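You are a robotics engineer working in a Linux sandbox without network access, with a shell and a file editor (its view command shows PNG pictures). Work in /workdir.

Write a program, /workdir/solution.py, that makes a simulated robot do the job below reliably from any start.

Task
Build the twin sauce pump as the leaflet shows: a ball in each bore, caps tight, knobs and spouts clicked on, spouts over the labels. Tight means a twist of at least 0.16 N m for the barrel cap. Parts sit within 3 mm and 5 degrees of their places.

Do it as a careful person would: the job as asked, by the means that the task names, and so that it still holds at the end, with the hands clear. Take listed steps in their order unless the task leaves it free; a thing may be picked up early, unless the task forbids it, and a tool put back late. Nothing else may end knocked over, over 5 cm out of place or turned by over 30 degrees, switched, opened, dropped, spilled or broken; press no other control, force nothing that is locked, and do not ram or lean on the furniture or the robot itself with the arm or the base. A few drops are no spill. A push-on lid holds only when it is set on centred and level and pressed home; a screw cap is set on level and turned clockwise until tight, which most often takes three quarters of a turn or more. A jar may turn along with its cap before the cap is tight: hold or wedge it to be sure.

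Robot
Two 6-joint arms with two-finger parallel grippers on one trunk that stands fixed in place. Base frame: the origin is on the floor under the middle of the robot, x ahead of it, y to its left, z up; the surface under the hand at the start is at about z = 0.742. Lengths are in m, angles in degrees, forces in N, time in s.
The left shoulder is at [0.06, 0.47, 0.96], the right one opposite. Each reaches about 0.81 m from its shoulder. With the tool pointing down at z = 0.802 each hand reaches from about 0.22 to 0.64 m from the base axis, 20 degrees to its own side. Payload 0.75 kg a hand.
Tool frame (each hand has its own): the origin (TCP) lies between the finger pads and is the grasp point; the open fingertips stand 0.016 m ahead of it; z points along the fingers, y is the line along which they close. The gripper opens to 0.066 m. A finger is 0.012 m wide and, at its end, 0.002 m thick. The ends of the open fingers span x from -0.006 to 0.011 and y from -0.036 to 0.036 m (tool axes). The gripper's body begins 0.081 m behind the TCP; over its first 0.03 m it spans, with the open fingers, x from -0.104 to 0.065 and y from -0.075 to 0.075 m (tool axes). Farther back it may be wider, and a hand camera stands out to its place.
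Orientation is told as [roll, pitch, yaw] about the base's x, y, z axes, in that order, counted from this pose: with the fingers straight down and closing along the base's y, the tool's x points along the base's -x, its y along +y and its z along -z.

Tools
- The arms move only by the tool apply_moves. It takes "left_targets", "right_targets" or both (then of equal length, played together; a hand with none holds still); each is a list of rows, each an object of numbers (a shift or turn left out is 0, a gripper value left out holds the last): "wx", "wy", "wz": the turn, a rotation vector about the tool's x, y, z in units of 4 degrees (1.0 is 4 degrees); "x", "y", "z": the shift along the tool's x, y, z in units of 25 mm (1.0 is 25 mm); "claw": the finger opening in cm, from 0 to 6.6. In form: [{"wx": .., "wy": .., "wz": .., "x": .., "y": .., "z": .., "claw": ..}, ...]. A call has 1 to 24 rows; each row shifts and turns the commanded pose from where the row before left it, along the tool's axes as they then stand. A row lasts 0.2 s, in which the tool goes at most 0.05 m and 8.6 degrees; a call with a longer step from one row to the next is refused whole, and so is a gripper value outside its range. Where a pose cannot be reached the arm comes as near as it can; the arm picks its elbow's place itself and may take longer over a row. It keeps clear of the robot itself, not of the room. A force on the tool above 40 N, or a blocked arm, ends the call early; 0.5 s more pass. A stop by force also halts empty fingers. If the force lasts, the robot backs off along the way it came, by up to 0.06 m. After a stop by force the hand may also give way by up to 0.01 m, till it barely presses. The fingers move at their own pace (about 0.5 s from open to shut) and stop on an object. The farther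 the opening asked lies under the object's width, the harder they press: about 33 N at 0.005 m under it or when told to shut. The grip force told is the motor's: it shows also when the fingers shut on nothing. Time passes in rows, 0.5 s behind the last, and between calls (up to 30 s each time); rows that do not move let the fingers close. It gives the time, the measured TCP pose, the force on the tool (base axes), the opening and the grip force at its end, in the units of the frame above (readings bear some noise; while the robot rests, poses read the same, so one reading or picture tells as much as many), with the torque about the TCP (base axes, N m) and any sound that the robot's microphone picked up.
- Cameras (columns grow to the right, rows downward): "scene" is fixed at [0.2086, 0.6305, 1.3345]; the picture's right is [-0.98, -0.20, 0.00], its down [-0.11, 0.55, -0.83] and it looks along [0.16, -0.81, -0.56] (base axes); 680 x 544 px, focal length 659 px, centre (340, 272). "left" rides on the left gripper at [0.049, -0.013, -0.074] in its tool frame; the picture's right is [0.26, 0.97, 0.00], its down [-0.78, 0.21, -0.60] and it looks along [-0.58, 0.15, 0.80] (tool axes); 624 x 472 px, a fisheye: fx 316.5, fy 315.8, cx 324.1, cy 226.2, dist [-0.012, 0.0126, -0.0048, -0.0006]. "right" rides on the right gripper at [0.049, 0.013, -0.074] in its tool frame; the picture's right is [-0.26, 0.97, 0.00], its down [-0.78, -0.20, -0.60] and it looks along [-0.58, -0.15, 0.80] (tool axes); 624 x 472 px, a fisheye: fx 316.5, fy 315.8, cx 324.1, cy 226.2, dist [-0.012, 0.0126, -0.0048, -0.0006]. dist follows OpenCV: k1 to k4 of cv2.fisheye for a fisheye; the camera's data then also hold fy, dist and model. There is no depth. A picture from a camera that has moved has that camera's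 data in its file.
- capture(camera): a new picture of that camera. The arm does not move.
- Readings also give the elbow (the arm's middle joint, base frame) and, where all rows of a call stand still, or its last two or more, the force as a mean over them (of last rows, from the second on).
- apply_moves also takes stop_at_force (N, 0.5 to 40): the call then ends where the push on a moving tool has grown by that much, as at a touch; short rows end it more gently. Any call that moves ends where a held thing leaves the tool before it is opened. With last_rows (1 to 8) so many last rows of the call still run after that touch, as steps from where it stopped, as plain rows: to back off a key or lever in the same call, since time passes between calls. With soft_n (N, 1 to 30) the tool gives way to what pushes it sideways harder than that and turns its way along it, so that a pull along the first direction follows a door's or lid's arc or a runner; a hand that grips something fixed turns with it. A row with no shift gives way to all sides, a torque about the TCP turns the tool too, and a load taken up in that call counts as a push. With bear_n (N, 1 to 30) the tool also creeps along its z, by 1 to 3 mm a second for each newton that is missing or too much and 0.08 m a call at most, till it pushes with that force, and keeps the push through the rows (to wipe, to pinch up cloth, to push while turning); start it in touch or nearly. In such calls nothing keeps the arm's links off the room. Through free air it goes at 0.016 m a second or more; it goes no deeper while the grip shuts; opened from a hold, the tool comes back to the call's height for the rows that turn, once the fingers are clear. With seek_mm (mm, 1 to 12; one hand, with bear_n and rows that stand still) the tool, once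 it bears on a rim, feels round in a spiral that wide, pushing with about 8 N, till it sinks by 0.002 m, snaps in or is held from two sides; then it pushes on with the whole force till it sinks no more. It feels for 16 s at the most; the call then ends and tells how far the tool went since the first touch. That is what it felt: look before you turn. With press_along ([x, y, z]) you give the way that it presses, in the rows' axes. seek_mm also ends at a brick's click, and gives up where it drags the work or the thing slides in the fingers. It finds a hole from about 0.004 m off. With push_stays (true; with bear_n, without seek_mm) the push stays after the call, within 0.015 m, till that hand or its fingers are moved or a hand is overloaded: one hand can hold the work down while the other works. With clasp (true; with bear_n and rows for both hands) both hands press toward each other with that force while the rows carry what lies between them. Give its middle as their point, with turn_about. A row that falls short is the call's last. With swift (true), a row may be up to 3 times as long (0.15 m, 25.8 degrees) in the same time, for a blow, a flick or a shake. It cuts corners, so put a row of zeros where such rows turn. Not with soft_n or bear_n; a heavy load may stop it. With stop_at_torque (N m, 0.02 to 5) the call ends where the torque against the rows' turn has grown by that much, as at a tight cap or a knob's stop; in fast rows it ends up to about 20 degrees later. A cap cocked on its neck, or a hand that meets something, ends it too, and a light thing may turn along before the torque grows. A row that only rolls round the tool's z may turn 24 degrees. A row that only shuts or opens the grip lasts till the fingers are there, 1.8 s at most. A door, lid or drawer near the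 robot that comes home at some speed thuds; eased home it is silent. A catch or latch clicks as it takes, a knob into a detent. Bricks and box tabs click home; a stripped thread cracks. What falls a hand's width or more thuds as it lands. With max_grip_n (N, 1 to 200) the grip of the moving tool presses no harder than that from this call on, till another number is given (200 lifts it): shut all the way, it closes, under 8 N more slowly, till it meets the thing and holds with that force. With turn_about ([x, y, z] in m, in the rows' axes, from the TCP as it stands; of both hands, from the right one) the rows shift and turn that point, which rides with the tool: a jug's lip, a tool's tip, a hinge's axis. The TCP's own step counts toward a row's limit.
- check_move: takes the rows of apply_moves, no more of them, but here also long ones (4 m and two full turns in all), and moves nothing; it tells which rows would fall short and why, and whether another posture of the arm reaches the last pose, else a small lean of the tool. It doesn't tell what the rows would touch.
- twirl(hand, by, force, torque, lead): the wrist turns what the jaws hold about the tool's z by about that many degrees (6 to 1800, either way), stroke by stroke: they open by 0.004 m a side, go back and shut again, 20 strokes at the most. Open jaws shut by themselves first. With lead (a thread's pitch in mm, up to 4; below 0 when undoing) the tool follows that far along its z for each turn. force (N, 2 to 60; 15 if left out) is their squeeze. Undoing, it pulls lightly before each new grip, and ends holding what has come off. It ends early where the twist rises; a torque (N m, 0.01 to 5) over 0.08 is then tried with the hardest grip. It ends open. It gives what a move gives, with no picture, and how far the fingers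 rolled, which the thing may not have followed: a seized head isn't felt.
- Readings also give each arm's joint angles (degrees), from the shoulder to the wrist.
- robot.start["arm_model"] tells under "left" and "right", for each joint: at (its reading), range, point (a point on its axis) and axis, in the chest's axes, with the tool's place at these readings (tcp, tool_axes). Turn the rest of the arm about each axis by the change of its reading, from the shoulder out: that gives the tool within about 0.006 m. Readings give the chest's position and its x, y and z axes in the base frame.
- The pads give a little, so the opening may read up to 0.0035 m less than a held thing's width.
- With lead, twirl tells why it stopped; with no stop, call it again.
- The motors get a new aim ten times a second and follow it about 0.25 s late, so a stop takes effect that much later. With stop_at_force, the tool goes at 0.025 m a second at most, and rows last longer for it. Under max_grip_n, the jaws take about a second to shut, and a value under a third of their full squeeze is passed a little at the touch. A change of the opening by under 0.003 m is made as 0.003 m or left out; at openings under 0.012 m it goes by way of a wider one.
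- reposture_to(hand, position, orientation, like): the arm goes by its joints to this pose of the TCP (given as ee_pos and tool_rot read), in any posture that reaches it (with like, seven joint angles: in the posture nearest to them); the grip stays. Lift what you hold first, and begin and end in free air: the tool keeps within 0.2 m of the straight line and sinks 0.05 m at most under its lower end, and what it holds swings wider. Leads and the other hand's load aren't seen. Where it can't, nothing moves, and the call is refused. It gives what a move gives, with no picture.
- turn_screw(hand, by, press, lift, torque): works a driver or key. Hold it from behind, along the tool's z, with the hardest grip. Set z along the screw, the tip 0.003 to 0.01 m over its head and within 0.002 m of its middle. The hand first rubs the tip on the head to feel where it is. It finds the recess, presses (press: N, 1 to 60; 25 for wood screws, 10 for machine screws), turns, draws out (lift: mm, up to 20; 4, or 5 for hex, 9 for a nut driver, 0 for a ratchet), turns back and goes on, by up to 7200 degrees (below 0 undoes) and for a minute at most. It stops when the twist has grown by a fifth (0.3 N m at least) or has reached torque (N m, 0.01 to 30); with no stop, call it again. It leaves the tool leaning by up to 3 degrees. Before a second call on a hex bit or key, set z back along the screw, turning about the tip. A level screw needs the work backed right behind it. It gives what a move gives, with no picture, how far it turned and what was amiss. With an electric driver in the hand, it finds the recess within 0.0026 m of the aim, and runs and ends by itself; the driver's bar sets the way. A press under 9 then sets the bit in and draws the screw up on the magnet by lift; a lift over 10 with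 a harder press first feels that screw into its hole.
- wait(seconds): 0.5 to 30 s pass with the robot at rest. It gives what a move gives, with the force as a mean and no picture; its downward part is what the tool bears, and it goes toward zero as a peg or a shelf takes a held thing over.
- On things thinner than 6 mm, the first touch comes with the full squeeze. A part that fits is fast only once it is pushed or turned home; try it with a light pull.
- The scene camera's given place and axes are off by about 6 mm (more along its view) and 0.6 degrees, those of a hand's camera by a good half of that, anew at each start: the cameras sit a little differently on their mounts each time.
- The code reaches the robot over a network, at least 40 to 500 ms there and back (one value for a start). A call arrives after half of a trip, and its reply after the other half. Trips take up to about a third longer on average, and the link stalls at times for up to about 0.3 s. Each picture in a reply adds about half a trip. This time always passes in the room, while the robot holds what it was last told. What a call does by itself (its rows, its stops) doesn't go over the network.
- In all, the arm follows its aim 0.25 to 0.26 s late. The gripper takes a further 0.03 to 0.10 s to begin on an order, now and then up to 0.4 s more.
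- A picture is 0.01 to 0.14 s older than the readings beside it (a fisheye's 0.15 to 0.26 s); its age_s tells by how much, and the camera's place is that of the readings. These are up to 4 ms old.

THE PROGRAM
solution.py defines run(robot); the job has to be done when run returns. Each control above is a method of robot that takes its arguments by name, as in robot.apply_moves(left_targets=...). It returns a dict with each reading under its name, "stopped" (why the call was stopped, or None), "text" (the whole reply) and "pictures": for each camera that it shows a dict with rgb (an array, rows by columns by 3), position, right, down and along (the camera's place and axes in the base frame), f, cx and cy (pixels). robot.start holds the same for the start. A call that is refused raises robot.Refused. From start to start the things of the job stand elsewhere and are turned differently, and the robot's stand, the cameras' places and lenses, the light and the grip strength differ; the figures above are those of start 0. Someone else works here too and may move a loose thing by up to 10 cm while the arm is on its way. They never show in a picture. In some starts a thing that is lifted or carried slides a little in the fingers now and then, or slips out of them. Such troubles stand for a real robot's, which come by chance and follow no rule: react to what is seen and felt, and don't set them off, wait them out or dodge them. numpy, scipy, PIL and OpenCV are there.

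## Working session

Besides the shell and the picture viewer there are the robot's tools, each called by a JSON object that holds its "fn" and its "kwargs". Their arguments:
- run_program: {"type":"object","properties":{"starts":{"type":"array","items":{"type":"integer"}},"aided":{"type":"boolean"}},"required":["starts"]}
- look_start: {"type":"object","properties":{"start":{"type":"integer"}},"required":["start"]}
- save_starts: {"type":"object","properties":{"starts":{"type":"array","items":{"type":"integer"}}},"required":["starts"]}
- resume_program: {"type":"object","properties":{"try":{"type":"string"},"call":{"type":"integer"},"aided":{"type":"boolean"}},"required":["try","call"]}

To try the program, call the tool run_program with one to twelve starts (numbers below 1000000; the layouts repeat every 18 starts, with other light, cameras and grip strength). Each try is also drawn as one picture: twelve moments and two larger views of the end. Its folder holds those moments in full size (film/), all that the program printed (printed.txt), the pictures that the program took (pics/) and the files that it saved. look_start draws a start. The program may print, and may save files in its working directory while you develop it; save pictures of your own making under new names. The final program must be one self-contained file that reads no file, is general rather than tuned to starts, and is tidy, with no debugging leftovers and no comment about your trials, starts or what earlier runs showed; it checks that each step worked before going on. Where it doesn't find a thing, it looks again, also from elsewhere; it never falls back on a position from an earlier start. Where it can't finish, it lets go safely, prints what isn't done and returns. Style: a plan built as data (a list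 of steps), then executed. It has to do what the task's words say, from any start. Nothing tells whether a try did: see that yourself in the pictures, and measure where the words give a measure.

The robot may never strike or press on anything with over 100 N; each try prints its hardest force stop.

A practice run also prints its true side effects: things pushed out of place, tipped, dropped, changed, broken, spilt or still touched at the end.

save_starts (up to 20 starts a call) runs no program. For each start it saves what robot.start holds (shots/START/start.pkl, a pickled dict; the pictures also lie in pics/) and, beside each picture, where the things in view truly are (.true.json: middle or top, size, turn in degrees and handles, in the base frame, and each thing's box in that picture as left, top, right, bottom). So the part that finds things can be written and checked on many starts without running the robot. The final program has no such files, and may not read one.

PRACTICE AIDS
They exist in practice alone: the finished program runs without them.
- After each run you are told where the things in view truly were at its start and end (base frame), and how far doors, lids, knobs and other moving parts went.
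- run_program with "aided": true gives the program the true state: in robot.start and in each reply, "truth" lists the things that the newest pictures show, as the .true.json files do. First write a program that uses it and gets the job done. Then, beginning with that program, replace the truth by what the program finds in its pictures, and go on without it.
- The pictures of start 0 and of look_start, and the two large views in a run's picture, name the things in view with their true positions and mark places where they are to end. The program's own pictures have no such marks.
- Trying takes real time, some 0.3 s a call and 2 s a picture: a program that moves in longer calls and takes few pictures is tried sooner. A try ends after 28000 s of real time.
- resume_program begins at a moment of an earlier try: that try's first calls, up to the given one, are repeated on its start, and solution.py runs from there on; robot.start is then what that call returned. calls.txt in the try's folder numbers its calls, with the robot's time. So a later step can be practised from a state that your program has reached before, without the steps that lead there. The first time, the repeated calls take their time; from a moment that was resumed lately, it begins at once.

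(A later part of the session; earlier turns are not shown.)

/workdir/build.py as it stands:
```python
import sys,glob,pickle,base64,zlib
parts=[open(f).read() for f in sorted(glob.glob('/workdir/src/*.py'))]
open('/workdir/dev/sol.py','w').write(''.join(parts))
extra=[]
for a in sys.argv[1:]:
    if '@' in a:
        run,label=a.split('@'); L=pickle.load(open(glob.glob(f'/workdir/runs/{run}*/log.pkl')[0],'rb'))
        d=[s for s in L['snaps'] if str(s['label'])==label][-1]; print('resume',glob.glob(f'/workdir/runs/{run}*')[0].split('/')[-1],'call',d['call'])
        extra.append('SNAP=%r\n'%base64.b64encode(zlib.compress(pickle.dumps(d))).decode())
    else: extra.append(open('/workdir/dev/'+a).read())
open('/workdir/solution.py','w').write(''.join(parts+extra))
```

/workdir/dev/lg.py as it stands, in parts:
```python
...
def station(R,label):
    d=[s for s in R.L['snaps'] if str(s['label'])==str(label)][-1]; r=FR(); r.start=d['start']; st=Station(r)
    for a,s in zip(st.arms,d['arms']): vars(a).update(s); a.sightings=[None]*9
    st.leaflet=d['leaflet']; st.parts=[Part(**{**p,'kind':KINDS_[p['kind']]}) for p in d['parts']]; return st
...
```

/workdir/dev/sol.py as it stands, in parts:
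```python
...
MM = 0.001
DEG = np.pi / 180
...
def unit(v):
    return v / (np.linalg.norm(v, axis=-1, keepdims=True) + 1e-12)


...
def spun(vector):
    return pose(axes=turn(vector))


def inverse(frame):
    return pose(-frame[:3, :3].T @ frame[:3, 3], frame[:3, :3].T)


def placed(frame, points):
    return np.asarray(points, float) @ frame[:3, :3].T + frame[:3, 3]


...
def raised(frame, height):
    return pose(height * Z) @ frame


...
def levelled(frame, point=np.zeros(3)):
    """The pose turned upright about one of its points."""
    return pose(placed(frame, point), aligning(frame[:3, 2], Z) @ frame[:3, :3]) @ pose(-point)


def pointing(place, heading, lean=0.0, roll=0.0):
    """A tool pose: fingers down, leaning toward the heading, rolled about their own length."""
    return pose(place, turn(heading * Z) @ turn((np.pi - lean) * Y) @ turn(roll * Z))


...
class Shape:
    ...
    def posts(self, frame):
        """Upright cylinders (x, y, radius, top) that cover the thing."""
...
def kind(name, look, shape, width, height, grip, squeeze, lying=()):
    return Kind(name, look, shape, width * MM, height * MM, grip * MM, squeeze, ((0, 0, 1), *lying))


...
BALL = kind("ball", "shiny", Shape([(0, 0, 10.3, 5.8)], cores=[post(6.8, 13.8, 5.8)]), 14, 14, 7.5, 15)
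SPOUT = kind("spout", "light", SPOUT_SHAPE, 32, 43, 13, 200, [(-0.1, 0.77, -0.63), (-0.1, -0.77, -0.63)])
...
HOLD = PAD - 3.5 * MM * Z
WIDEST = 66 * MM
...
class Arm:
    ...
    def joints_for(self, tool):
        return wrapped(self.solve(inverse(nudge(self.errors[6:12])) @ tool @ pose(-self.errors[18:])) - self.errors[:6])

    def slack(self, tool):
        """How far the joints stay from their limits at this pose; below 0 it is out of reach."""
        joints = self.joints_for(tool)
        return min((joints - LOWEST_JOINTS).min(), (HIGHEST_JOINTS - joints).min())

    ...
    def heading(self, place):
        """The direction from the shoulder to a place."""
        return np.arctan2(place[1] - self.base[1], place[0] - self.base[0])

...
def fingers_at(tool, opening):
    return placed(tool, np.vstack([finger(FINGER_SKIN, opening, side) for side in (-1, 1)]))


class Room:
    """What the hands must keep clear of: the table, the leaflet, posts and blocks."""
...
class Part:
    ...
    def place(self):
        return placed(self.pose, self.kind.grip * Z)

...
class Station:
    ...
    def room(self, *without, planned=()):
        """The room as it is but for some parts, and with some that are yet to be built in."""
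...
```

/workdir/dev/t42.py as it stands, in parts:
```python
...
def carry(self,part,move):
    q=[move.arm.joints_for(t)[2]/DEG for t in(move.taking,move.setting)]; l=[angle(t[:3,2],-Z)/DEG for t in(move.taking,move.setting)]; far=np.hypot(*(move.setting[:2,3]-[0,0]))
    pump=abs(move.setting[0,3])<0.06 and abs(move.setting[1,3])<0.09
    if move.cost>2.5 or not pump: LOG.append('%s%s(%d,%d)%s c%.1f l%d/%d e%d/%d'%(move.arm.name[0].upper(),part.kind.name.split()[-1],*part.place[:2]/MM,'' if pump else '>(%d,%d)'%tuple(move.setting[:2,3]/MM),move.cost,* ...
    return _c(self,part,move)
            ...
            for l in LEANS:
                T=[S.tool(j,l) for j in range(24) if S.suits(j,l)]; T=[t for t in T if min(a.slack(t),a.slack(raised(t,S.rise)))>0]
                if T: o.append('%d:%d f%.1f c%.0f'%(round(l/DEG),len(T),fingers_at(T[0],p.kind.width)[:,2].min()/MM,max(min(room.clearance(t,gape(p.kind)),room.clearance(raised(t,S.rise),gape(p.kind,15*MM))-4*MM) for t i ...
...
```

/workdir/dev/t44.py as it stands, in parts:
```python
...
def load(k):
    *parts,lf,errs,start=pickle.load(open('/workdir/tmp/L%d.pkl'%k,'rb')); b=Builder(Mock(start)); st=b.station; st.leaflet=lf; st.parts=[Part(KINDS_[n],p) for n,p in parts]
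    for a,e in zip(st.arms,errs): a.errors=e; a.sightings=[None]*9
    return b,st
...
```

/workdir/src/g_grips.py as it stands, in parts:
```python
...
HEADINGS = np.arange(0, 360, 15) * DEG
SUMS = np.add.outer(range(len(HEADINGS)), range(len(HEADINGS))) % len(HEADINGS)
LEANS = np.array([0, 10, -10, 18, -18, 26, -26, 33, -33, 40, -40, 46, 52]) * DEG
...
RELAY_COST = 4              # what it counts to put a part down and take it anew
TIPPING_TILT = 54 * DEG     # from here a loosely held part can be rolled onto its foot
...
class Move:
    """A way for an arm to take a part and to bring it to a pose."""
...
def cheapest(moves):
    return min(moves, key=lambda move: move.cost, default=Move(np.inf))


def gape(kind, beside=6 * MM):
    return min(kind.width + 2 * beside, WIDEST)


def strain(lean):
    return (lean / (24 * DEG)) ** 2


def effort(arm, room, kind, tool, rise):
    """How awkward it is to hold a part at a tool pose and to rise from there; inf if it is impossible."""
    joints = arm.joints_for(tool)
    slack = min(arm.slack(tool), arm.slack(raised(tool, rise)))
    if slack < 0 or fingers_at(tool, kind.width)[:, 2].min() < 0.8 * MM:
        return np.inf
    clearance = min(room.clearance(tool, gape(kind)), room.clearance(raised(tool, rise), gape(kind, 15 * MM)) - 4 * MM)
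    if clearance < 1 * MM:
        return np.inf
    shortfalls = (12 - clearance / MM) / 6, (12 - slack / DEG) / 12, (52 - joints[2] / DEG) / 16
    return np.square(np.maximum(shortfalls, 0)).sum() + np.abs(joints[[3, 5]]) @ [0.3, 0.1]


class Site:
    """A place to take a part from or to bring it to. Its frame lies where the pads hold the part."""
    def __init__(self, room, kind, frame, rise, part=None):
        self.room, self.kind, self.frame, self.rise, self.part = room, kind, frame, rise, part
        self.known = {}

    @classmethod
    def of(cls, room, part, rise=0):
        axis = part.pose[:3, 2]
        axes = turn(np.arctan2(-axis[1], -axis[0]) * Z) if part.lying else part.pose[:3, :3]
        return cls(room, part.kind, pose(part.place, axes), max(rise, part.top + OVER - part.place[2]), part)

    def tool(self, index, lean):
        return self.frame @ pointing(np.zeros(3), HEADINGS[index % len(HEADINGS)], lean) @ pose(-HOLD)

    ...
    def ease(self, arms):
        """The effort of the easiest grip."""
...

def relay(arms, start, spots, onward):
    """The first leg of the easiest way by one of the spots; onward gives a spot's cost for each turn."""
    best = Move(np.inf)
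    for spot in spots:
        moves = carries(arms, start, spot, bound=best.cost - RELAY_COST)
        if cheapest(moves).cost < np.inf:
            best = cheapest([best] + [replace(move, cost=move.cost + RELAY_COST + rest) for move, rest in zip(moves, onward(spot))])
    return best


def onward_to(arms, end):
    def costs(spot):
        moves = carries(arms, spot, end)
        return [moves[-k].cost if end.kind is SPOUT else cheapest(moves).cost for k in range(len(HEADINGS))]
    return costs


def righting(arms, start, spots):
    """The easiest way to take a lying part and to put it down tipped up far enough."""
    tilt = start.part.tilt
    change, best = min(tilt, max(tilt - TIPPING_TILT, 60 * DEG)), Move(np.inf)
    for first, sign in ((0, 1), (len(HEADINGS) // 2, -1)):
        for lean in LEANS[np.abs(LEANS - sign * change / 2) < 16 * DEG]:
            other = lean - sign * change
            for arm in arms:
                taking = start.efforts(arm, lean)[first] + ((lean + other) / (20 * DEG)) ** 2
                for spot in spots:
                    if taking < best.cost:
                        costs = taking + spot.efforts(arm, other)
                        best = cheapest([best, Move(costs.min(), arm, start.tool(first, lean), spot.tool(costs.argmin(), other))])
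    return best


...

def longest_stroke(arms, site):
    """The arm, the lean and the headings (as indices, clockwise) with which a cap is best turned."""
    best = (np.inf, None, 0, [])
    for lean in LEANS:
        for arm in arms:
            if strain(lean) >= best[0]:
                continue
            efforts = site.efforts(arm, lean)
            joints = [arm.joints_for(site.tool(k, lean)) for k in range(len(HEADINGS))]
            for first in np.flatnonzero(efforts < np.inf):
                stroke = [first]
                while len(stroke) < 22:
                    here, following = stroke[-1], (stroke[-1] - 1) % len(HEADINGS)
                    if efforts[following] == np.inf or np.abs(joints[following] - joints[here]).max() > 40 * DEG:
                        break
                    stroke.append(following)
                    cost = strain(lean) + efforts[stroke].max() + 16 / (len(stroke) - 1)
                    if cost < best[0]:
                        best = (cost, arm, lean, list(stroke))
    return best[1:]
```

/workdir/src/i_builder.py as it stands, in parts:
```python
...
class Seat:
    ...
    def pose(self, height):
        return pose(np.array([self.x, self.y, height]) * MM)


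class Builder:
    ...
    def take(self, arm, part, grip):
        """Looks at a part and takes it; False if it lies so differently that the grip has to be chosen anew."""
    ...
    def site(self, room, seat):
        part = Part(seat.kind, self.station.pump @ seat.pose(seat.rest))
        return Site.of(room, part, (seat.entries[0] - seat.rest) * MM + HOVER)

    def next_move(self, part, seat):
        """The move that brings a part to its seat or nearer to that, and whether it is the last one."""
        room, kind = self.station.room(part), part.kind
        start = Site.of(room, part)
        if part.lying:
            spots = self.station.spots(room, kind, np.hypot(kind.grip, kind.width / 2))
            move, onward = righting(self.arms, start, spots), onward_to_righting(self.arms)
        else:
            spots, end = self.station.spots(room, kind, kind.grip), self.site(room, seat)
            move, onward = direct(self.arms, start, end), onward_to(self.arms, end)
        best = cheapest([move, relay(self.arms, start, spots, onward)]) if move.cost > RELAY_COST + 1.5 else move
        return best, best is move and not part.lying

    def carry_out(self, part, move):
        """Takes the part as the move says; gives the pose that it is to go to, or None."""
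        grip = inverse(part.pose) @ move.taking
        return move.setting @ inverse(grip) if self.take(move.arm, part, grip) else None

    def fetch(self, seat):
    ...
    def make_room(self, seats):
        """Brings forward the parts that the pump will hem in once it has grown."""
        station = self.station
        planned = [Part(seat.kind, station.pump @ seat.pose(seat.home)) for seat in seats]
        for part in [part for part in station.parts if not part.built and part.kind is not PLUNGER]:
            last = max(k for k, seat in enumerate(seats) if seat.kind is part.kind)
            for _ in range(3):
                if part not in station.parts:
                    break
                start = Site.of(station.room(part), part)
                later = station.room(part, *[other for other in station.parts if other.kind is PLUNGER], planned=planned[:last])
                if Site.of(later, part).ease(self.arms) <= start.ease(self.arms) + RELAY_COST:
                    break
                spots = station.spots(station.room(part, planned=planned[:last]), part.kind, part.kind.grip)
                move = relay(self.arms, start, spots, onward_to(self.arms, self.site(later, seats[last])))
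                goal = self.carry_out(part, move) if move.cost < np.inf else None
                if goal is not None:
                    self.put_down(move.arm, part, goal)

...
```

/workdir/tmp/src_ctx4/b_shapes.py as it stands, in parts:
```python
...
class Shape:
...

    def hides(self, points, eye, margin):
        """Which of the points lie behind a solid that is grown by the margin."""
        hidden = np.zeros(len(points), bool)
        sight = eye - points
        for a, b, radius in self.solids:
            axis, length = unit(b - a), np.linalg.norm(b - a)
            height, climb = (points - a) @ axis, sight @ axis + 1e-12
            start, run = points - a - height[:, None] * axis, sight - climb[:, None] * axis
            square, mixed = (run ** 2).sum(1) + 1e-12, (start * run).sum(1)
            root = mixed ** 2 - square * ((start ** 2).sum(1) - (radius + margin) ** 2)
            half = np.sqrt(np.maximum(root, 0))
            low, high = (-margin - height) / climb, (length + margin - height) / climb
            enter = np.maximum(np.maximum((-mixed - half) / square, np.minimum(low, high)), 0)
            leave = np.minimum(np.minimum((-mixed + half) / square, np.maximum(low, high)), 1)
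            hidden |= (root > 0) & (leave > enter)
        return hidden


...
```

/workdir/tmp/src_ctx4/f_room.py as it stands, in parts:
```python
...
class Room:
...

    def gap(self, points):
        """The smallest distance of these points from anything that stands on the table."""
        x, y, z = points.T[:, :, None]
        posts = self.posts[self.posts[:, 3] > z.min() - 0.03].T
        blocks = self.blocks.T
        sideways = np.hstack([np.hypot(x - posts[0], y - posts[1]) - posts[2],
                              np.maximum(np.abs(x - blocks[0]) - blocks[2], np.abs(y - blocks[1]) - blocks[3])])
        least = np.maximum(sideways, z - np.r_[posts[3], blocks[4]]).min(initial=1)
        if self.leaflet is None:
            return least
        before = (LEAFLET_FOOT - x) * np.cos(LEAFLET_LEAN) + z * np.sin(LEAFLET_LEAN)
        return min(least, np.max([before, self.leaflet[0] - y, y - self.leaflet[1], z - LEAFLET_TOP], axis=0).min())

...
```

```bash
cd /workdir && cp -r src tmp/src_ctx5 && python3 - <<'E'
import re
p='src/g_grips.py'; s=open(p).read()
def rep(a,b,n=1):
    global s
    assert s.count(a)>=1,a
    s=s.replace(a,b)
rep('''def gape(kind, beside=6 * MM):
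    return min(kind.width + 2 * beside, WIDEST)


def strain(lean):
    return (lean / (24 * DEG)) ** 2
''','''def gape(kind, beside=6 * MM):
    return min(kind.width + 2 * beside * (0.7 if kind is BALL else 1), WIDEST)


def strain(lean, cant=0.0):
    """What it counts to lean the hand along its heading, and to cant it sideways."""
    return (lean / (24 * DEG)) ** 2 + (cant / (12 * DEG)) ** 2
''')
rep('''    if slack < 0 or fingers_at(tool, kind.width)[:, 2].min() < 0.8 * MM:
        return np.inf
    clearance = min(room.clearance(tool, gape(kind)), room.clearance(raised(tool, rise), gape(kind, 15 * MM)) - 4 * MM)
    if clearance < 1 * MM:
        return np.inf
    shortfalls = (12 - clearance / MM) / 6, (12 - slack / DEG) / 12, (52 - joints[2] / DEG) / 16
''','''    if slack < 0 or fingers_at(tool, gape(kind))[:, 2].min() < -0.5 * MM:
        return np.inf
    clearance = min(room.clearance(tool, gape(kind)), room.clearance(raised(tool, rise), gape(kind, 15 * MM)) - 2 * MM)
    if clearance < -3.5 * MM:
        return np.inf
    shortfalls = (12 - clearance / MM) / 6, (3 - clearance / MM) / 1.5, (12 - slack / DEG) / 12, (52 - joints[2] / DEG) / 16
''')
rep('''        self.known = {}

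''','''        cants = [0, 11, -11] if kind is BALL else [0, 18, -18, 31, -31] if part and part.lying else [0]
        self.slants = sorted(((lean, cant * DEG) for lean in LEANS for cant in cants), key=lambda slant: strain(*slant))
        self.known = {}

''')
a=s.index('    def tool(self, index, lean):'); b=s.index('def relay(')
s=s[:a]+'''    def tool(self, index, lean, cant=0.0):
        slanted = spun(HEADINGS[index % len(HEADINGS)] * Z) @ spun(cant * X) @ pointing(np.zeros(3), 0, lean)
        return self.frame @ slanted @ pose(-HOLD)

    def suits(self, tool):
        """Whether the jaws meet the part squarely on its round sides, and nowhere else."""
        if self.part is None or (self.kind is not SPOUT and not self.part.lying):
            return True
        if abs(tool[:3, 1] @ self.part.pose[:3, 2]) > np.sin(5 * DEG):
            return False
        return Room(self.kind.shape.posts(self.part.pose)).clearance(tool, self.kind.width + 9 * MM) > 2.5 * MM

    def efforts(self, arm, lean, cant=0.0):
        """The effort of a grip with this slant, for each heading."""
        if (arm, lean, cant) not in self.known:
            tools = [self.tool(k, lean, cant) for k in range(len(HEADINGS))]
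            efforts = [effort(arm, self.room, self.kind, tool, self.rise) for tool in tools]
            self.known[arm, lean, cant] = np.array([cost if cost < np.inf and self.suits(tool) else np.inf
                                                    for tool, cost in zip(tools, efforts)])
        return self.known[arm, lean, cant]

    def easiest(self, arms):
        """The easiest grip."""
        best = Move(np.inf)
        for slant in self.slants:
            for arm in arms:
                if strain(*slant) < best.cost:
                    efforts = self.efforts(arm, *slant)
                    best = cheapest([best, Move(strain(*slant) + efforts.min(), arm, self.tool(efforts.argmin(), *slant))])
        return best


def carries(arms, start, end, turns=range(len(HEADINGS)), bound=np.inf):
    """The easiest way from one site to another for each turn about the vertical, as far as it matters."""
    moves = [Move(np.inf)] * len(HEADINGS)
    for slant in start.slants:
        for arm in arms:
            limit = min(bound, RELAY_COST / 4 + min(moves[k].cost for k in turns)) - strain(*slant)
            if limit <= 0 or start.efforts(arm, *slant).min() >= limit:
                continue
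            costs = strain(*slant) + start.efforts(arm, *slant)[:, None] + end.efforts(arm, *slant)[SUMS]
            for k in turns:
                first = costs[:, k].argmin()
                if costs[first, k] < moves[k].cost:
                    moves[k] = Move(costs[first, k], arm, start.tool(first, *slant), end.tool(first + k, *slant))
    return moves


def direct(arms, start, end):
    """The easiest way from one site to another in one grip. A ball may be turned over on the way."""
    if start.kind is BALL:
        grips = [(start.easiest([arm]), end.easiest([arm])) for arm in arms]
        return cheapest(replace(first, cost=first.cost + last.cost, setting=last.taking) for first, last in grips)
    return cheapest(carries(arms, start, end, [0]) if start.kind is SPOUT else carries(arms, start, end))


'''+s[b:]
a=s.index('def righting('); b=s.index('def longest_stroke')
s=s[:a]+'''def righting(arms, start, spots, onward):
    """The easiest way to take a lying part and to put it down tipped up far enough. Its turn there is chance."""
    tilt = start.part.tilt
    change, moves = min(tilt, max(tilt - TIPPING_TILT, 60 * DEG)), {spot: Move(np.inf) for spot in spots}
    for first, sign in ((0, 1), (len(HEADINGS) // 2, -1)):
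        for lean in LEANS[np.abs(LEANS - sign * change / 2) < 16 * DEG]:
            other = lean - sign * change
            for arm in arms:
                taking = start.efforts(arm, lean)[first] + ((lean + other) / (20 * DEG)) ** 2
                for spot in spots:
                    if taking < moves[spot].cost:
                        costs = taking + spot.efforts(arm, other)
                        move = Move(costs.min(), arm, start.tool(first, lean), spot.tool(costs.argmin(), other))
                        moves[spot] = cheapest([moves[spot], move])
    best = Move(np.inf)
    for spot in sorted(spots, key=lambda spot: moves[spot].cost):
        if moves[spot].cost < best.cost:
            best = cheapest([best, replace(moves[spot], cost=moves[spot].cost + np.minimum(onward(spot), 8).mean())])
    return best


def onward_to_righting(arms):
    return lambda spot: np.min([spot.efforts(arm, 40 * DEG) for arm in arms], axis=0) + 3


'''+s[b:]
open(p,'w').write(s)
p='src/i_builder.py'; s=open(p).read()
rep('''        start = Site.of(room, part)
        if part.lying:
            spots = self.station.spots(room, kind, np.hypot(kind.grip, kind.width / 2))
            move, onward = righting(self.arms, start, spots), onward_to_righting(self.arms)
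        else:
            spots, end = self.station.spots(room, kind, kind.grip), self.site(room, seat)
''','''        start, end = Site.of(room, part), self.site(room, seat)
        if part.lying:
            spots = self.station.spots(room, kind, np.hypot(kind.grip, kind.width / 2))
            move, onward = righting(self.arms, start, spots, onward_to(self.arms, end)), onward_to_righting(self.arms)
        else:
            spots = self.station.spots(room, kind, kind.grip)
''')
rep('''        return move.setting @ inverse(grip) if self.take(move.arm, part, grip) else None
''','''        if not self.take(move.arm, part, grip):
            return None
        goal = move.setting @ inverse(grip)
        if part.kind is BALL:
            upright = levelled(goal, BALL.grip * Z)
            move.arm.load, goal = move.arm.load @ inverse(goal) @ upright, upright
        return goal
''')
rep("Site.of(later, part).ease(self.arms) <= start.ease(self.arms) + RELAY_COST","Site.of(later, part).easiest(self.arms).cost <= start.easiest(self.arms).cost + RELAY_COST")
open(p,'w').write(s)
p='dev/t42.py'; s=open(p).read()
rep("for j in range(24) if S.suits(j,l)]","for j in range(24) if S.suits(S.tool(j,l))]")
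rep("l%d/%d e%d/%d'%(","l%d/%d e%d/%d k%.0f'%("); rep("move.cost,*l,*q))","move.cost,*l,*q,self.station.room(part).clearance(move.taking,gape(part.kind))/MM))")
open(p,'w').write(s)
E
python3 build.py; cd dev; (python3 t42.py 3 5 6 7 0 1 2 4 > ../tmp/o1.txt 2>&1 &  python3 t42.py 14 15 8 9 12 13 16 > ../tmp/o2.txt 2>&1; wait); cat ../tmp/o1.txt ../tmp/o2.txt
```

```text
3 True pump [0.35, 0.01] calls 639 rows 3130 pics 62 t22 Rball(110,-289) c7.0 l11/0 e98/54 k1; Rspout(115,-49)>(-47,160) c2.4 l33/42 e50/49 k11; Rspout(43,-283)>(8,-250) c6.5 l40/35 e83/73 k1; screw l l0 n20; screw r l0 n20
Trouble with 'put on the red collar at x = 25, y = 50 mm': no hand gets at the red collar
Trouble with 'put on the red collar at x = 25, y = 50 mm': no hand gets at the red collar
Trouble with 'put on the red collar at x = 25, y = 50 mm': no hand gets at the red collar
Trouble with 'put on the red collar at x = 25, y = 50 mm': no hand gets at the red collar
   part [109.5   2.    6.5] 0.00011459665254114654 -180.0 leaflet [-211.  209.] []
    take left 33:4 f0.8 c-10 -33:3 f0.9 c-14 40:4 f0.6 c-18 -40:4 f0.7 c-22 46:2 f0.5 c-22 52:2 f0.4 c-22
    take right 
    seat left 10:8 f129.2 c9 -10:7 f129.2 c9 18:10 f128.6 c9 -18:8 f128.7 c9 26:10 f128.2 c9 -26:8 f128.2 c9 33:10 f127.8 c9 -33:10 f127.9 c9 40:11 f127.6 c9 -40:11 f127.7 c9 46:9 f127.5 c9 52:9 f127.4 c9
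    seat right 52:2 f127.4 c9
5 False pump [0.49, 0.05] calls 655 rows 2799 pics 63 t25 Lball(167,222) c18.4 l20/10 e34/46 k-0; Lball(-171,-105) c2.9 l10/26 e50/42 k20; Lspout(-21,211)>(-79,252) c1.1 l33/42 e48/62 k20; Lspout(-177,43)>(-24,174) c2.3 l33/42 e94/72 k16; Lcap(147,81) c2.7 l33/33 e45/74 k10; screw l l18 n8; screw r l33 n5
6 True pump [0.44, 0.06] calls 735 rows 3371 pics 73 t33 Rball(133,-113) c16.7 l28/18 e38/53 k-1; Lspout(-152,50)>(-110,249) c0.9 l33/42 e59/83 k15; Rspout(-127,-182)>(-72,-182) c7.5 l0/0 e88/79 k28; Lspout(-75,-179)>(-6,235) c1.1 l40/35 e53/57 k20; Lcap(102,-34)>(-51,250) c10.9 l33/33 e43/75 k2; screw l l0 n21; screw r l26 n6
Trouble with 'put in the ball at x = -21, y = -50 mm': no hand gets at the ball
Trouble with 'put in the ball at x = -21, y = -50 mm': no hand gets at the ball
Trouble with 'put in the ball at x = -21, y = -50 mm': no hand gets at the ball
Trouble with 'put in the ball at x = -21, y = -50 mm': no hand gets at the ball
   part [133.5  61.5   7.5] 0.00011459665254114654 -180.0 leaflet [-211.  209.] []
    take left 
    take right -33:1 f1.9 c-8 40:3 f1.6 c-6 -40:4 f1.7 c-9 46:3 f1.5 c-9 52:2 f1.4 c-9
    seat left 40:3 f52.8 c5 -40:2 f52.9 c5 46:3 f52.7 c4 52:3 f52.6 c4
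    seat right 0:22 f55.2 c7 10:22 f54.4 c6 -10:22 f54.4 c6 18:22 f53.8 c6 -18:23 f53.9 c6 26:22 f53.4 c5 -26:20 f53.4 c5 33:17 f53.0 c5 -33:16 f53.1 c5 40:15 f52.8 c5 -40:14 f52.9 c5 46:13 f52.7 c4 52:11 f52.6 c4
7 False pump [0.45, -0.09] calls 65 rows 322 pics 9 t6 Rball(164,14) c5.2 l40/10 e42/53 k11
0 True pump [0.45, -0.09] calls 677 rows 3062 pics 67 t23 Lball(-128,266) c3.0 l0/26 e98/38 k17; Lball(56,178) c2.6 l10/18 e48/40 k12; Rspout(-126,188)>(-111,-220) c1.1 l40/35 e60/86 k25; Rspout(-162,-141)>(-118,-235) c0.9 l40/35 e83/97 k12; Rcap(110,37) c5.7 l33/33 e42/59 k3; screw r l18 n7; screw r l0 n21
1 True pump [0.4, 0.01] calls 665 rows 3254 pics 64 t21 Rball(95,-45) c2.8 l11/0 e40/55 k9; Rspout(-107,-73)>(-116,-6) c3.8 l26/49 e48/83 k5; Rspout(-137,-211)>(-41,-224) c7.7 l0/0 e114/100 k19; Rspout(-44,-225)>(-67,-232) c0.9 l33/42 e77/69 k26; screw l l0 n21; screw r l0 n21
2 True pump [0.39, 0.06] calls 691 rows 3069 pics 68 t18 Lspout(-135,110)>(14,213) c8.5 l0/0 e106/98 k7; Lspout(15,210)>(-6,250) c0.8 l40/35 e74/76 k25; Lspout(-141,-130)>(-6,250) c1.1 l40/35 e50/76 k16; screw l l0 n21; screw l l10 n8; Rspring(130,-56) c4.3 l40/40 e48/56 k8
4 True pump [0.4, -0.04] calls 693 rows 3185 pics 68 t21 Lspout(-129,76)>(-57,167) c7.6 l0/0 e74/86 k19; Lspout(-59,165)>(-8,248) c1.0 l40/35 e76/55 k20; Rspout(-37,-167)>(-132,26) c1.4 l40/35 e52/84 k8; screw l l18 n8; screw r l0 n21
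Trouble with 'click on the spout at x = -21, y = -50 mm': no hand gets at the spout
Trouble with 'click on the spout at x = -21, y = -50 mm': no hand gets at the spout
Trouble with 'click on the spout at x = -21, y = -50 mm': no hand gets at the spout
Trouble with 'click on the spout at x = -21, y = -50 mm': no hand gets at the spout
   part [277.6 213.7  17.1] 129.05477141179279 -112.39959465988711 leaflet [-263.  157.] []
    take left 
    take right 
    seat left 0:12 f49.5 c10 10:9 f48.7 c10 -10:9 f48.7 c10 18:8 f48.1 c10 -18:5 f48.2 c10 26:5 f47.7 c10 -26:5 f47.7 c10 33:5 f47.3 c10 -33:5 f47.4 c10 40:5 f47.1 c10 -40:4 f47.2 c10 46:4 f47.0 c10 52:4 f46.9 c10
    seat right 0:12 f49.5 c10 10:7 f48.7 c10 -10:7 f48.7 c10 18:7 f48.1 c10 -18:5 f48.2 c10 26:5 f47.7 c10 -26:5 f47.7 c10 33:4 f47.3 c10 -33:4 f47.4 c10 40:4 f47.1 c10 -40:4 f47.2 c10 46:4 f47.0 c10 52:4 f46.9 c10
14 False pump [0.4, 0.06] calls 135 rows 678 pics 17 t14 Rball(141,-87) c5.3 l26/26 e43/38 k8; Rspout(-53,-259)>(-118,25) c1.0 l40/35 e80/65 k22
Trouble with 'click on the spout at x = -21, y = -50 mm': no hand gets at the spout
Trouble with 'click on the spout at x = -21, y = -50 mm': no hand gets at the spout
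Trouble with 'click on the spout at x = -21, y = -50 mm': no hand gets at the spout
Trouble with 'click on the spout at x = -21, y = -50 mm': no hand gets at the spout
   part [135.6  73.7  17.1] 129.05477141179279 -112.39959465988711 leaflet [-211.  209.] []
    take left 
    take right 
    seat left 0:12 f49.5 c10 10:11 f48.7 c10 -10:10 f48.7 c10 18:8 f48.1 c10 -18:6 f48.2 c10 26:5 f47.7 c10 -26:5 f47.7 c10 33:5 f47.3 c10 -33:5 f47.4 c10 40:4 f47.1 c10 -40:4 f47.2 c10 46:4 f47.0 c10 52:4 f46.9 c10
    seat right 26:1 f47.7 c10 -26:1 f47.7 c10 33:1 f47.3 c10 -33:1 f47.4 c10 40:2 f47.1 c10 -40:2 f47.2 c10 46:2 f47.0 c10 52:2 f46.9 c10
15 False pump [0.45, 0.11] calls 151 rows 705 pics 19 t16 Lspout(-177,114)>(-150,101) c8.4 l0/0 e114/109 k7; Lspout(-149,105)>(-95,252) c0.8 l40/35 e87/90 k15
8 True pump [0.45, 0.11] calls 659 rows 3006 pics 65 t16 Rball(-60,-276) c3.9 l0/33 e83/40 k16; Lball(96,-23) c3.6 l20/0 e50/47 k6; Lspout(-124,85)>(-143,83) c1.0 l40/35 e115/73 k18; Rspout(62,-196)>(-142,-112) c1.4 l33/42 e73/64 k16; Rplunger(120,-245) c2.6 l33/33 e66/40 k42; screw l l0 n20; screw l l10 n9; Lcollar(-2,-171) c3.1 l33/33 e46/75 k8
9 True pump [0.4, 0.11] calls 653 rows 2960 pics 64 t19 Lspout(-129,232)>(-117,211) c8.6 l0/0 e130/126 k6; Lspout(-120,209)>(-111,235) c0.8 l40/35 e108/102 k25; Lspout(-108,-132)>(-95,249) c1.4 l33/42 e86/95 k17; screw l l0 n21; screw l l0 n20
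12 True pump [0.45, 0.11] calls 702 rows 3193 pics 69 t20 Rball(74,-123) c4.8 l33/26 e52/43 k11; Lspout(-90,172)>(-149,48) c7.5 l0/0 e106/98 k17; Lspout(-149,45)>(-141,175) c0.8 l40/35 e71/90 k20; Rspout(-97,-156)>(-141,-139) c1.3 l40/35 e69/60 k19; Rplunger(120,-245) c2.8 l33/33 e66/39 k42; screw l l0 n20; Lcap(-112,-245) c2.5 l33/33 e46/74 k40; screw l l10 n7; Rspring(33,-250) c3.4 l40/40 e66/49 k16; Rcollar(84,-301) c5.2 l33/33 e54/37 k4; Rknob(21,-302) c3.4 l40/40 e58/46 k20
13 True pump [0.41, 0.06] calls 675 rows 3145 pics 66 t18 Lball(81,247) c2.6 l26/0 e101/71 k9; Lspout(-126,0)>(-66,250) c1.0 l40/35 e98/87 k18; Rspout(106,-78)>(-114,-9) c1.6 l33/42 e51/69 k18; screw l l0 n21; screw r l18 n8
16 True pump [0.39, 0.01] calls 663 rows 3213 pics 64 t20 Lspout(-152,28)>(-15,226) c16.3 l10/10 e88/92 k-0; Lspout(-15,224)>(-8,248) c0.8 l40/35 e67/70 k31; Rspout(-166,-150)>(-125,-119) c1.3 l40/35 e102/72 k16; screw l l0 n21; screw r l0 n22
```

```bash
cd /workdir/dev && cat > t45.py <<'E'
from t44 import *
for k,xy in((14,(278,214)),(15,(136,74))):
    b,st=load(k); p=min(st.parts,key=lambda p:np.hypot(*(p.place[:2]/MM-xy))); room=st.room(p); S=Site.of(room,p); own=Room(p.kind.shape.posts(p.pose))
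    print(k,p.place/MM,[a.base/MM for a in st.arms],'pipe',p.pose[:3,0], 'axis',p.pose[:3,2],[(q.kind.name,((q.place-p.place)[:2]/MM).round().tolist()) for q in st.parts if 0<np.linalg.norm((q.place-p.place)[:2])<0.1])
    for a in st.arms:
      for cant in(18,-18,24,-24,31,-31,38,-38):
        for lean in LEANS:
          for j in range(24):
            T=S.tool(j,lean,cant*DEG); sq=np.arcsin(abs(T[:3,1]@p.pose[:3,2]))/DEG; s=min(a.slack(T),a.slack(raised(T,S.rise)))
            if sq<14 and s>0: print('  ',a.name,'cant',cant,'lean %d'%round(lean/DEG),j,'sq %.0f slack %.0f low %.1f own %.1f room %.1f up %.1f elbow %.0f'%(sq,s/DEG,fingers_at(T,gape(SPOUT))[:,2].min()/MM,own.clearance(T,41*MM)/MM,room.clearance(T,gape(SPOUT))/MM,room.clearance(raised(T,S.rise),gape(SPOUT,15*MM))/MM,a.joints_for(T)[2]/DEG))
b,st=load(7); p=min(st.parts,key=lambda p:np.hypot(*(p.place[:2]/MM-(133,61)))); room=st.room(p); S=Site.of(room,p); a=st.arms[1]
for cant in(11,-11,20,-20):
  for lean in LEANS:
    for j in range(24):
        T=S.tool(j,lean,cant*DEG); s=min(a.slack(T),a.slack(raised(T,S.rise)))
        if s>0 and room.clearance(T,gape(BALL))>-4*MM: print(cant,round(lean/DEG),j,'low %.1f room %.1f up %.1f'%(fingers_at(T,gape(BALL))[:,2].min()/MM,room.clearance(T,gape(BALL))/MM,room.clearance(raised(T,S.rise),gape(BALL,15*MM))/MM),a.joints_for(T)/DEG)
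E
python3 t45.py | cut -c1-220 | head -120
```

```text
14 [277.6 213.7  17.1] [array([-339.5,  410.8,  217.9]), array([-336.8, -530.2,  217.9])] pipe [ 0.9 -0.5 -0.1] axis [ 0.3  0.7 -0.6] []
   left cant 18 lean 0 0 sq 11 slack 2 low 6.4 own 1.0 room 4.2 up 14.7 elbow 32
   left cant 18 lean 0 1 sq 0 slack 1 low 6.4 own 0.5 room -6.7 up 14.0 elbow 30
   left cant 18 lean 10 1 sq 0 slack 3 low 5.6 own 0.7 room 1.0 up 24.3 elbow 34
   left cant 18 lean 10 2 sq 10 slack 4 low 5.6 own -2.0 room -11.9 up 15.9 elbow 36
   left cant 18 lean -10 0 sq 11 slack 2 low 5.6 own 1.4 room -2.8 up -0.0 elbow 32
   left cant 18 lean 18 1 sq 0 slack 3 low 5.1 own 0.8 room 7.8 up 29.0 elbow 35
   left cant 18 lean 18 2 sq 10 slack 6 low 5.1 own -1.8 room -2.5 up 22.0 elbow 42
   left cant 18 lean -18 0 sq 11 slack 0 low 5.1 own 1.5 room -13.7 up -10.8 elbow 31
   left cant 18 lean 26 1 sq 0 slack 1 low 4.6 own 1.0 room 14.7 up 34.0 elbow 34
   left cant 18 lean 26 2 sq 10 slack 7 low 4.6 own -1.6 room 7.3 up 28.6 elbow 45
   left cant 18 lean 33 2 sq 10 slack 6 low 4.3 own -1.4 room 15.5 up 35.1 elbow 47
   left cant 18 lean 40 2 sq 10 slack 5 low 4.1 own -1.2 room 27.9 up 41.8 elbow 47
   left cant 18 lean 46 2 sq 10 slack 3 low 4.0 own -1.1 room 18.1 up 45.6 elbow 46
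   left cant 18 lean 52 2 sq 10 slack 0 low 3.9 own -1.0 room 8.1 up 46.8 elbow 44
   left cant -18 lean 0 12 sq 11 slack 2 low 6.4 own 1.0 room -2.0 up 14.3 elbow 32
   left cant -18 lean 0 13 sq 0 slack 2 low 6.4 own 0.5 room -6.3 up 3.5 elbow 32
   left cant -18 lean 0 14 sq 10 slack 0 low 6.4 own -2.1 room -10.8 up -6.6 elbow 28
   left cant -18 lean 10 12 sq 11 slack 2 low 5.6 own 1.5 room -14.8 up 6.1 elbow 33
   left cant -18 lean -10 13 sq 0 slack 3 low 5.6 own 0.6 room 8.9 up 9.6 elbow 35
   left cant -18 lean -10 14 sq 10 slack 5 low 5.6 own -2.0 room 2.8 up 6.6 elbow 38
   left cant -18 lean 18 12 sq 11 slack 1 low 5.1 own 1.7 room -19.7 up -6.2 elbow 32
   left cant -18 lean -18 13 sq 0 slack 3 low 5.1 own 0.8 room 22.0 up 22.0 elbow 35
   left cant -18 lean -18 14 sq 10 slack 6 low 5.1 own -1.8 room 14.2 up 18.2 elbow 43
   left cant -18 lean -26 13 sq 0 slack 1 low 4.7 own 1.0 room 35.6 up 35.6 elbow 34
   left cant -18 lean -26 14 sq 10 slack 7 low 4.7 own -1.6 room 27.6 up 30.1 elbow 46
   left cant -18 lean -33 14 sq 10 slack 6 low 4.4 own -1.4 room 31.5 up 40.9 elbow 47
   left cant -18 lean -40 14 sq 10 slack 4 low 4.2 own -1.2 room 14.2 up 44.4 elbow 47
   left cant 24 lean 0 1 sq 4 slack 6 low 4.2 own -0.5 room 0.8 up 21.1 elbow 43
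   left cant 24 lean 0 2 sq 6 slack 4 low 4.2 own -3.2 room -17.8 up 10.5 elbow 38
   left cant 24 lean 10 1 sq 4 slack 8 low 3.4 own -0.3 room 8.7 up 27.5 elbow 45
   left cant 24 lean 10 2 sq 6 slack 8 low 3.4 own -2.9 room -2.5 up 22.5 elbow 46
   left cant 24 lean -10 1 sq 4 slack 3 low 3.4 own -0.6 room -7.9 up 8.9 elbow 37
   left cant 24 lean 18 1 sq 4 slack 7 low 2.9 own -0.1 room 15.3 up 35.1 elbow 46
   left cant 24 lean 18 2 sq 6 slack 9 low 2.9 own -2.7 room 6.4 up 30.3 elbow 51
   left cant 24 lean 26 1 sq 4 slack 5 low 2.5 own 0.2 room 23.6 up 41.9 elbow 44
   left cant 24 lean 26 2 sq 6 slack 10 low 2.5 own -2.4 room 15.7 up 36.1 elbow 53
   left cant 24 lean 33 1 sq 4 slack 3 low 2.2 own 0.4 room 31.4 up 46.9 elbow 42
   left cant 24 lean 33 2 sq 6 slack 9 low 2.2 own -2.2 room 22.6 up 35.4 elbow 54
   left cant 24 lean 40 2 sq 6 slack 7 low 2.0 own -2.0 room 24.6 up 36.1 elbow 54
   left cant 24 lean 46 2 sq 6 slack 5 low 1.9 own -1.9 room 15.1 up 39.7 elbow 52
   left cant 24 lean 52 2 sq 6 slack 2 low 1.8 own -1.9 room 5.5 up 45.1 elbow 50
   left cant -24 lean 0 13 sq 4 slack 7 low 4.2 own -0.6 room -5.2 up 10.8 elbow 44
   left cant -24 lean 0 14 sq 6 slack 5 low 4.2 own -3.2 room -11.4 up -1.7 elbow 40
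   left cant -24 lean 10 13 sq 4 slack 4 low 3.4 own -0.6 room -18.9 up 3.9 elbow 38
   left cant -24 lean -10 13 sq 4 slack 8 low 3.4 own -0.4 room 10.2 up 17.5 elbow 46
   left cant -24 lean -10 14 sq 6 slack 9 low 3.4 own -3.0 room 2.4 up 7.4 elbow 48
   left cant -24 lean 18 13 sq 4 slack 0 low 2.9 own -0.6 room -28.3 up -3.8 elbow 32
   left cant -24 lean -18 13 sq 4 slack 7 low 2.9 own -0.1 room 23.3 up 23.3 elbow 46
   left cant -24 lean -18 14 sq 6 slack 10 low 2.9 own -2.7 room 14.0 up 19.0 elbow 52
   left cant -24 lean -26 13 sq 4 slack 5 low 2.5 own 0.2 room 34.7 up 37.0 elbow 44
   left cant -24 lean -26 14 sq 6 slack 10 low 2.5 own -2.4 room 26.4 up 30.0 elbow 54
   left cant -24 lean -33 13 sq 4 slack 2 low 2.3 own -0.7 room 28.0 up 46.8 elbow 41
   left cant -24 lean -33 14 sq 6 slack 9 low 2.3 own -2.2 room 27.6 up 35.7 elbow 54
   left cant -24 lean -40 14 sq 6 slack 7 low 2.0 own -2.0 room 11.4 up 38.1 elbow 53
   left cant 31 lean 0 1 sq 9 slack 10 low 1.8 own -2.0 room 10.1 up 24.7 elbow 53
   left cant 31 lean 0 2 sq 0 slack 8 low 1.8 own -4.6 room -8.6 up 19.7 elbow 48
   left cant 31 lean 0 3 sq 8 slack 3 low 1.8 own -7.1 room -34.1 up -5.8 elbow 38
   left cant 31 lean 10 1 sq 9 slack 11 low 1.1 own -1.7 room 17.8 up 32.3 elbow 55
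   left cant 31 lean 10 2 sq 0 slack 11 low 1.1 own -4.3 room 7.1 up 28.4 elbow 55
   left cant 31 lean 10 3 sq 8 slack 9 low 1.1 own -6.7 room -13.1 up 15.2 elbow 51
   left cant 31 lean -10 1 sq 9 slack 7 low 1.1 own -2.1 room -3.5 up 11.7 elbow 48
   left cant 31 lean -10 2 sq 0 slack 2 low 1.1 own -4.7 room -28.2 up 0.1 elbow 37
   left cant 31 lean 18 1 sq 9 slack 11 low 0.6 own -1.4 room 24.7 up 31.6 elbow 55
   left cant 31 lean 18 2 sq 0 slack 8 low 0.6 own -4.0 room 15.4 up 29.5 elbow 59
   left cant 31 lean 18 3 sq 8 slack 8 low 0.6 own -6.4 room 2.2 up 24.8 elbow 58
   left cant 31 lean -18 1 sq 9 slack 4 low 0.6 own -2.1 room -14.6 up 0.7 elbow 42
   left cant 31 lean 26 1 sq 9 slack 9 low 0.2 own -1.1 room 26.6 up 36.2 elbow 54
   left cant 31 lean 26 2 sq 0 slack 8 low 0.2 own -3.7 room 19.4 up 29.8 elbow 61
   left cant 31 lean 33 1 sq 9 slack 6 low -0.1 own -1.8 room 26.8 up 44.2 elbow 51
   left cant 31 lean 33 2 sq 0 slack 11 low -0.1 own -3.4 room 19.1 up 28.8 elbow 61
   left cant 31 lean 40 1 sq 9 slack 3 low -0.3 own -4.0 room 20.3 up 47.2 elbow 47
   left cant 31 lean 40 2 sq 0 slack 9 low -0.3 own -3.2 room 19.2 up 29.8 elbow 60
   left cant 31 lean 40 3 sq 8 slack 3 low -0.3 own -5.7 room 9.4 up 24.4 elbow 68
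   left cant 31 lean 46 2 sq 0 slack 7 low -0.4 own -3.1 room 11.7 up 34.2 elbow 58
   left cant 31 lean 46 3 sq 8 slack 9 low -0.4 own -5.7 room 9.5 up 24.5 elbow 68
   left cant 31 lean 52 2 sq 0 slack 4 low -0.4 own -3.2 room 2.6 up 40.6 elbow 55
   left cant 31 lean 52 3 sq 8 slack 5 low -0.4 own -5.8 room 2.6 up 23.5 elbow 68
   left cant -31 lean 0 13 sq 9 slack 11 low 1.8 own -2.0 room -3.9 up 17.7 elbow 54
   left cant -31 lean 0 14 sq 0 slack 9 low 1.8 own -4.6 room -11.4 up 6.1 elbow 50
   left cant -31 lean 0 15 sq 8 slack 5 low 1.8 own -7.1 room -20.1 up -8.1 elbow 41
   left cant -31 lean 10 13 sq 9 slack 8 low 1.1 own -2.2 room -17.3 up 11.0 elbow 49
   left cant -31 lean 10 14 sq 0 slack 3 low 1.1 own -4.8 room -23.7 up -5.5 elbow 39
   left cant -31 lean -10 13 sq 9 slack 11 low 1.1 own -1.7 room 11.6 up 23.6 elbow 56
   left cant -31 lean -10 14 sq 0 slack 11 low 1.1 own -4.4 room 1.9 up 15.4 elbow 56
   left cant -31 lean -10 15 sq 8 slack 10 low 1.1 own -6.8 room -8.1 up 4.6 elbow 53
   left cant -31 lean 18 13 sq 9 slack 5 low 0.6 own -2.1 room -25.7 up 2.6 elbow 44
   left cant -31 lean -18 13 sq 9 slack 10 low 0.6 own -1.4 room 24.8 up 29.1 elbow 55
   left cant -31 lean -18 14 sq 0 slack 7 low 0.6 own -4.0 room 13.1 up 21.9 elbow 59
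   left cant -31 lean -18 15 sq 8 slack 7 low 0.6 own -6.4 room 2.2 up 13.4 elbow 60
   left cant -31 lean -26 13 sq 9 slack 8 low 0.3 own -2.2 room 27.0 up 38.6 elbow 53
   left cant -31 lean -26 14 sq 0 slack 8 low 0.3 own -3.7 room 19.7 up 29.7 elbow 61
   left cant -31 lean -33 13 sq 9 slack 6 low -0.0 own -2.1 room 23.7 up 47.0 elbow 50
   left cant -31 lean -33 14 sq 0 slack 11 low -0.0 own -3.4 room 20.1 up 29.2 elbow 61
   left cant -31 lean -40 13 sq 9 slack 2 low -0.2 own -3.6 room 8.2 up 47.1 elbow 45
   left cant -31 lean -40 14 sq 0 slack 9 low -0.2 own -3.2 room 8.2 up 32.4 elbow 60
   left cant -31 lean -40 15 sq 8 slack 3 low -0.2 own -5.7 room 8.2 up 24.4 elbow 68
   left cant 38 lean 0 1 sq 13 slack 5 low -0.4 own -3.6 room 12.0 up 26.1 elbow 61
   left cant 38 lean 0 2 sq 5 slack 10 low -0.4 own -6.3 room -0.5 up 25.0 elbow 56
   left cant 38 lean 0 3 sq 3 slack 5 low -0.4 own -8.8 room -26.7 up 1.6 elbow 46
   left cant 38 lean 10 1 sq 13 slack 1 low -1.0 own -3.3 room 10.9 up 26.6 elbow 63
   left cant 38 lean 10 2 sq 5 slack 3 low -1.0 own -5.9 room 6.4 up 26.1 elbow 62
   left cant 38 lean 10 3 sq 3 slack 10 low -1.0 own -8.4 room -4.9 up 18.8 elbow 57
   left cant 38 lean 10 4 sq 8 slack 6 low -1.0 own -10.2 room -28.4 up -0.2 elbow 47
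   left cant 38 lean -10 1 sq 13 slack 10 low -1.0 own -3.8 room 3.7 up 14.4 elbow 56
   left cant 38 lean -10 2 sq 5 slack 5 low -1.0 own -6.4 room -21.1 up 7.1 elbow 46
   left cant 38 lean 18 1 sq 13 slack 5 low -1.4 own -2.9 room 14.4 up 25.7 elbow 63
   left cant 38 lean 18 3 sq 3 slack 2 low -1.4 own -8.0 room -0.1 up 24.3 elbow 63
   left cant 38 lean 18 4 sq 8 slack 10 low -1.4 own -9.9 room -10.0 up 10.1 elbow 57
   left cant 38 lean 18 5 sq 12 slack 5 low -1.4 own -11.4 room -31.2 up -2.9 elbow 46
   left cant 38 lean -18 1 sq 13 slack 7 low -1.4 own -3.8 room -8.5 up 4.3 elbow 50
   left cant 38 lean 26 1 sq 13 slack 11 low -1.8 own -2.5 room 18.1 up 31.1 elbow 61
   left cant 38 lean 26 4 sq 8 slack 3 low -1.8 own -9.7 room 0.5 up 15.1 elbow 65
   left cant 38 lean 26 5 sq 12 slack 9 low -1.8 own -11.4 room -11.9 up 2.8 elbow 57
   left cant 38 lean 26 6 sq 13 slack 3 low -1.8 own -12.5 room -33.2 up -5.8 elbow 44
   left cant 38 lean -26 1 sq 13 slack 2 low -1.8 own -3.6 room -25.6 up -5.7 elbow 42
   left cant 38 lean 33 1 sq 13 slack 8 low -2.1 own -2.3 room 15.1 up 40.0 elbow 58
   left cant 38 lean 33 2 sq 5 slack 6 low -2.1 own -4.8 room 10.8 up 23.9 elbow 67
   left cant 38 lean 33 5 sq 12 slack 9 low -2.1 own -11.4 room -2.8 up 6.4 elbow 64
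   left cant 38 lean 33 6 sq 13 slack 7 low -2.1 own -12.6 room -16.2 up -3.5 elbow 54
```

```bash
cd /workdir && python3 - <<'E'
def edit(p,*pairs):
    s=open(p).read()
    for a,b in zip(pairs[::2],pairs[1::2]):
        assert s.count(a)==1,(s.count(a),a)
        s=s.replace(a,b)
    open(p,'w').write(s)
open('dev/ed.py','w').write('''def edit(p,*pairs):
    p='/workdir/'+p; s=open(p).read()
    for a,b in zip(pairs[::2],pairs[1::2]):
        assert s.count(a)==1,(s.count(a),a)
        s=s.replace(a,b)
    open(p,'w').write(s)
def between(p,a,b,new):
    p='/workdir/'+p; s=open(p).read(); assert s.count(a)==1,(s.count(a),a); i=s.index(a); j=s.index(b,i+1) if b else len(s)
    open(p,'w').write(s[:i]+new+s[j:])
''')
edit('src/b_shapes.py','''    def hides(self, points, eye, margin):''','''    def gap(self, points):
        """About how near these points come to the thing."""
        gaps = []
        for a, b, radius in self.solids:
            offsets, axis = points - (a + b) / 2, unit(b - a)
            heights = offsets @ axis
            sideways = np.linalg.norm(offsets - heights[:, None] * axis, axis=1) - radius
            gaps.append(np.maximum(sideways, np.abs(heights) - np.linalg.norm(b - a) / 2).min())
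        return min(gaps)

    def hides(self, points, eye, margin):''')
edit('src/g_grips.py','''        if abs(tool[:3, 1] @ self.part.pose[:3, 2]) > np.sin(5 * DEG):
            return False
        return Room(self.kind.shape.posts(self.part.pose)).clearance(tool, self.kind.width + 9 * MM) > 2.5 * MM
''','''        if abs(tool[:3, 1] @ self.part.pose[:3, 2]) > np.sin(6.5 * DEG):
            return False
        swept = np.vstack([fingers_at(raised(tool, lift), self.kind.width + 10 * MM) for lift in np.arange(0, 40, 5) * MM])
        return self.kind.shape.gap(placed(inverse(self.part.pose), swept)) > 2 * MM
''','[0, 18, -18, 31, -31]','[0, 14, -14, 20, -20, 26, -26]')
E
python3 build.py; cd dev; python3 t45.py | cut -c1-220 | tail -12;  (python3 t42.py 14 > ../tmp/o1.txt 2>&1 &  python3 t42.py 15 > ../tmp/o2.txt 2>&1; wait); cat ../tmp/o1.txt ../tmp/o2.txt
```

```text
   left cant -38 lean -40 13 sq 13 slack 16 low -2.2 own -2.6 room -14.8 up -6.3 elbow 79
   left cant -38 lean -40 17 sq 12 slack 6 low -2.2 own -11.6 room -19.2 up -17.3 elbow 82
   left cant -38 lean -40 18 sq 13 slack 13 low -2.2 own -13.1 room -21.3 up -0.4 elbow 73
   left cant -38 lean -40 19 sq 12 slack 7 low -2.2 own -13.0 room -20.8 up -3.3 elbow 59
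11 33 2 low -0.5 room 5.3 up 5.3 [38.1 75.2 36.9  8.4 35.9  4.2]
11 40 2 low -0.8 room 1.2 up 2.6 [38.7 71.8 47.   7.6 22.1  5. ]
20 33 2 low -2.3 room -2.4 up 11.6 [35.4 75.2 38.5 25.4 35.  -7.6]
20 -33 18 low -2.2 room -3.7 up 9.6 [34.4 75.7 38.1 29.9 37.2 96.8]
20 40 2 low -2.5 room -3.6 up 7.2 [ 36.2  72.   48.2  33.7  22.  -15.8]
20 40 3 low -2.5 room 1.6 up 20.5 [ 32.7  75.9  39.9  44.8  35.9 -37.9]
-20 33 6 low -2.3 room -3.7 up 8.3 [ 34.9  76.   36.8  28.9  37.9 -81.6]
-20 40 6 low -2.5 room -3.2 up 9.5 [ 32.8  75.7  40.4  45.3  36.1 -97.8]
Trouble with 'click on the spout at x = -21, y = -50 mm': no hand gets at the spout
Trouble with 'click on the spout at x = -21, y = -50 mm': no hand gets at the spout
Trouble with 'click on the spout at x = -21, y = -50 mm': no hand gets at the spout
Trouble with 'click on the spout at x = -21, y = -50 mm': no hand gets at the spout
   part [277.6 213.7  17.1] 129.05477141179279 -112.39959465988711 leaflet [-263.  157.] []
    take left 
    take right 
    seat left 0:12 f49.5 c10 10:9 f48.7 c10 -10:9 f48.7 c10 18:8 f48.1 c10 -18:7 f48.2 c10 26:7 f47.7 c10 -26:7 f47.7 c10 33:5 f47.3 c10 -33:5 f47.4 c10 40:5 f47.1 c10 -40:4 f47.2 c10 46:4 f47.0 c10 52:4 f46.9 c10
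    seat right 0:12 f49.5 c10 10:7 f48.7 c10 -10:7 f48.7 c10 18:7 f48.1 c10 -18:7 f48.2 c10 26:7 f47.7 c10 -26:7 f47.7 c10 33:4 f47.3 c10 -33:4 f47.4 c10 40:4 f47.1 c10 -40:4 f47.2 c10 46:4 f47.0 c10 52:4 f46.9 c10
14 False pump [0.4, 0.06] calls 135 rows 678 pics 17 t16 Rball(141,-87) c5.3 l26/26 e43/38 k8; Rspout(-53,-259)>(-118,25) c1.0 l40/35 e80/65 k22
15 True pump [0.45, 0.11] calls 722 rows 3156 pics 71 t30 Lspout(-177,114)>(-150,101) c8.4 l0/0 e114/109 k7; Lspout(-149,105)>(-95,252) c0.8 l40/35 e87/90 k15; Lspout(135,73)>(-93,-207) c11.3 l35/35 e60/59 k17; Lspout(-89,-209)>(-95,252) c0.8 l40/35 e57/90 k31; Rplunger(120,-245) c2.8 l33/33 e67/39 k42; Rcap(31,-154)>(-120,-60) c4.8 l18/18 e53/58 k31; screw l l0 n20; screw l l10 n9; Rcollar(-47,-311) c3.5 l33/33 e62/37 k22
```

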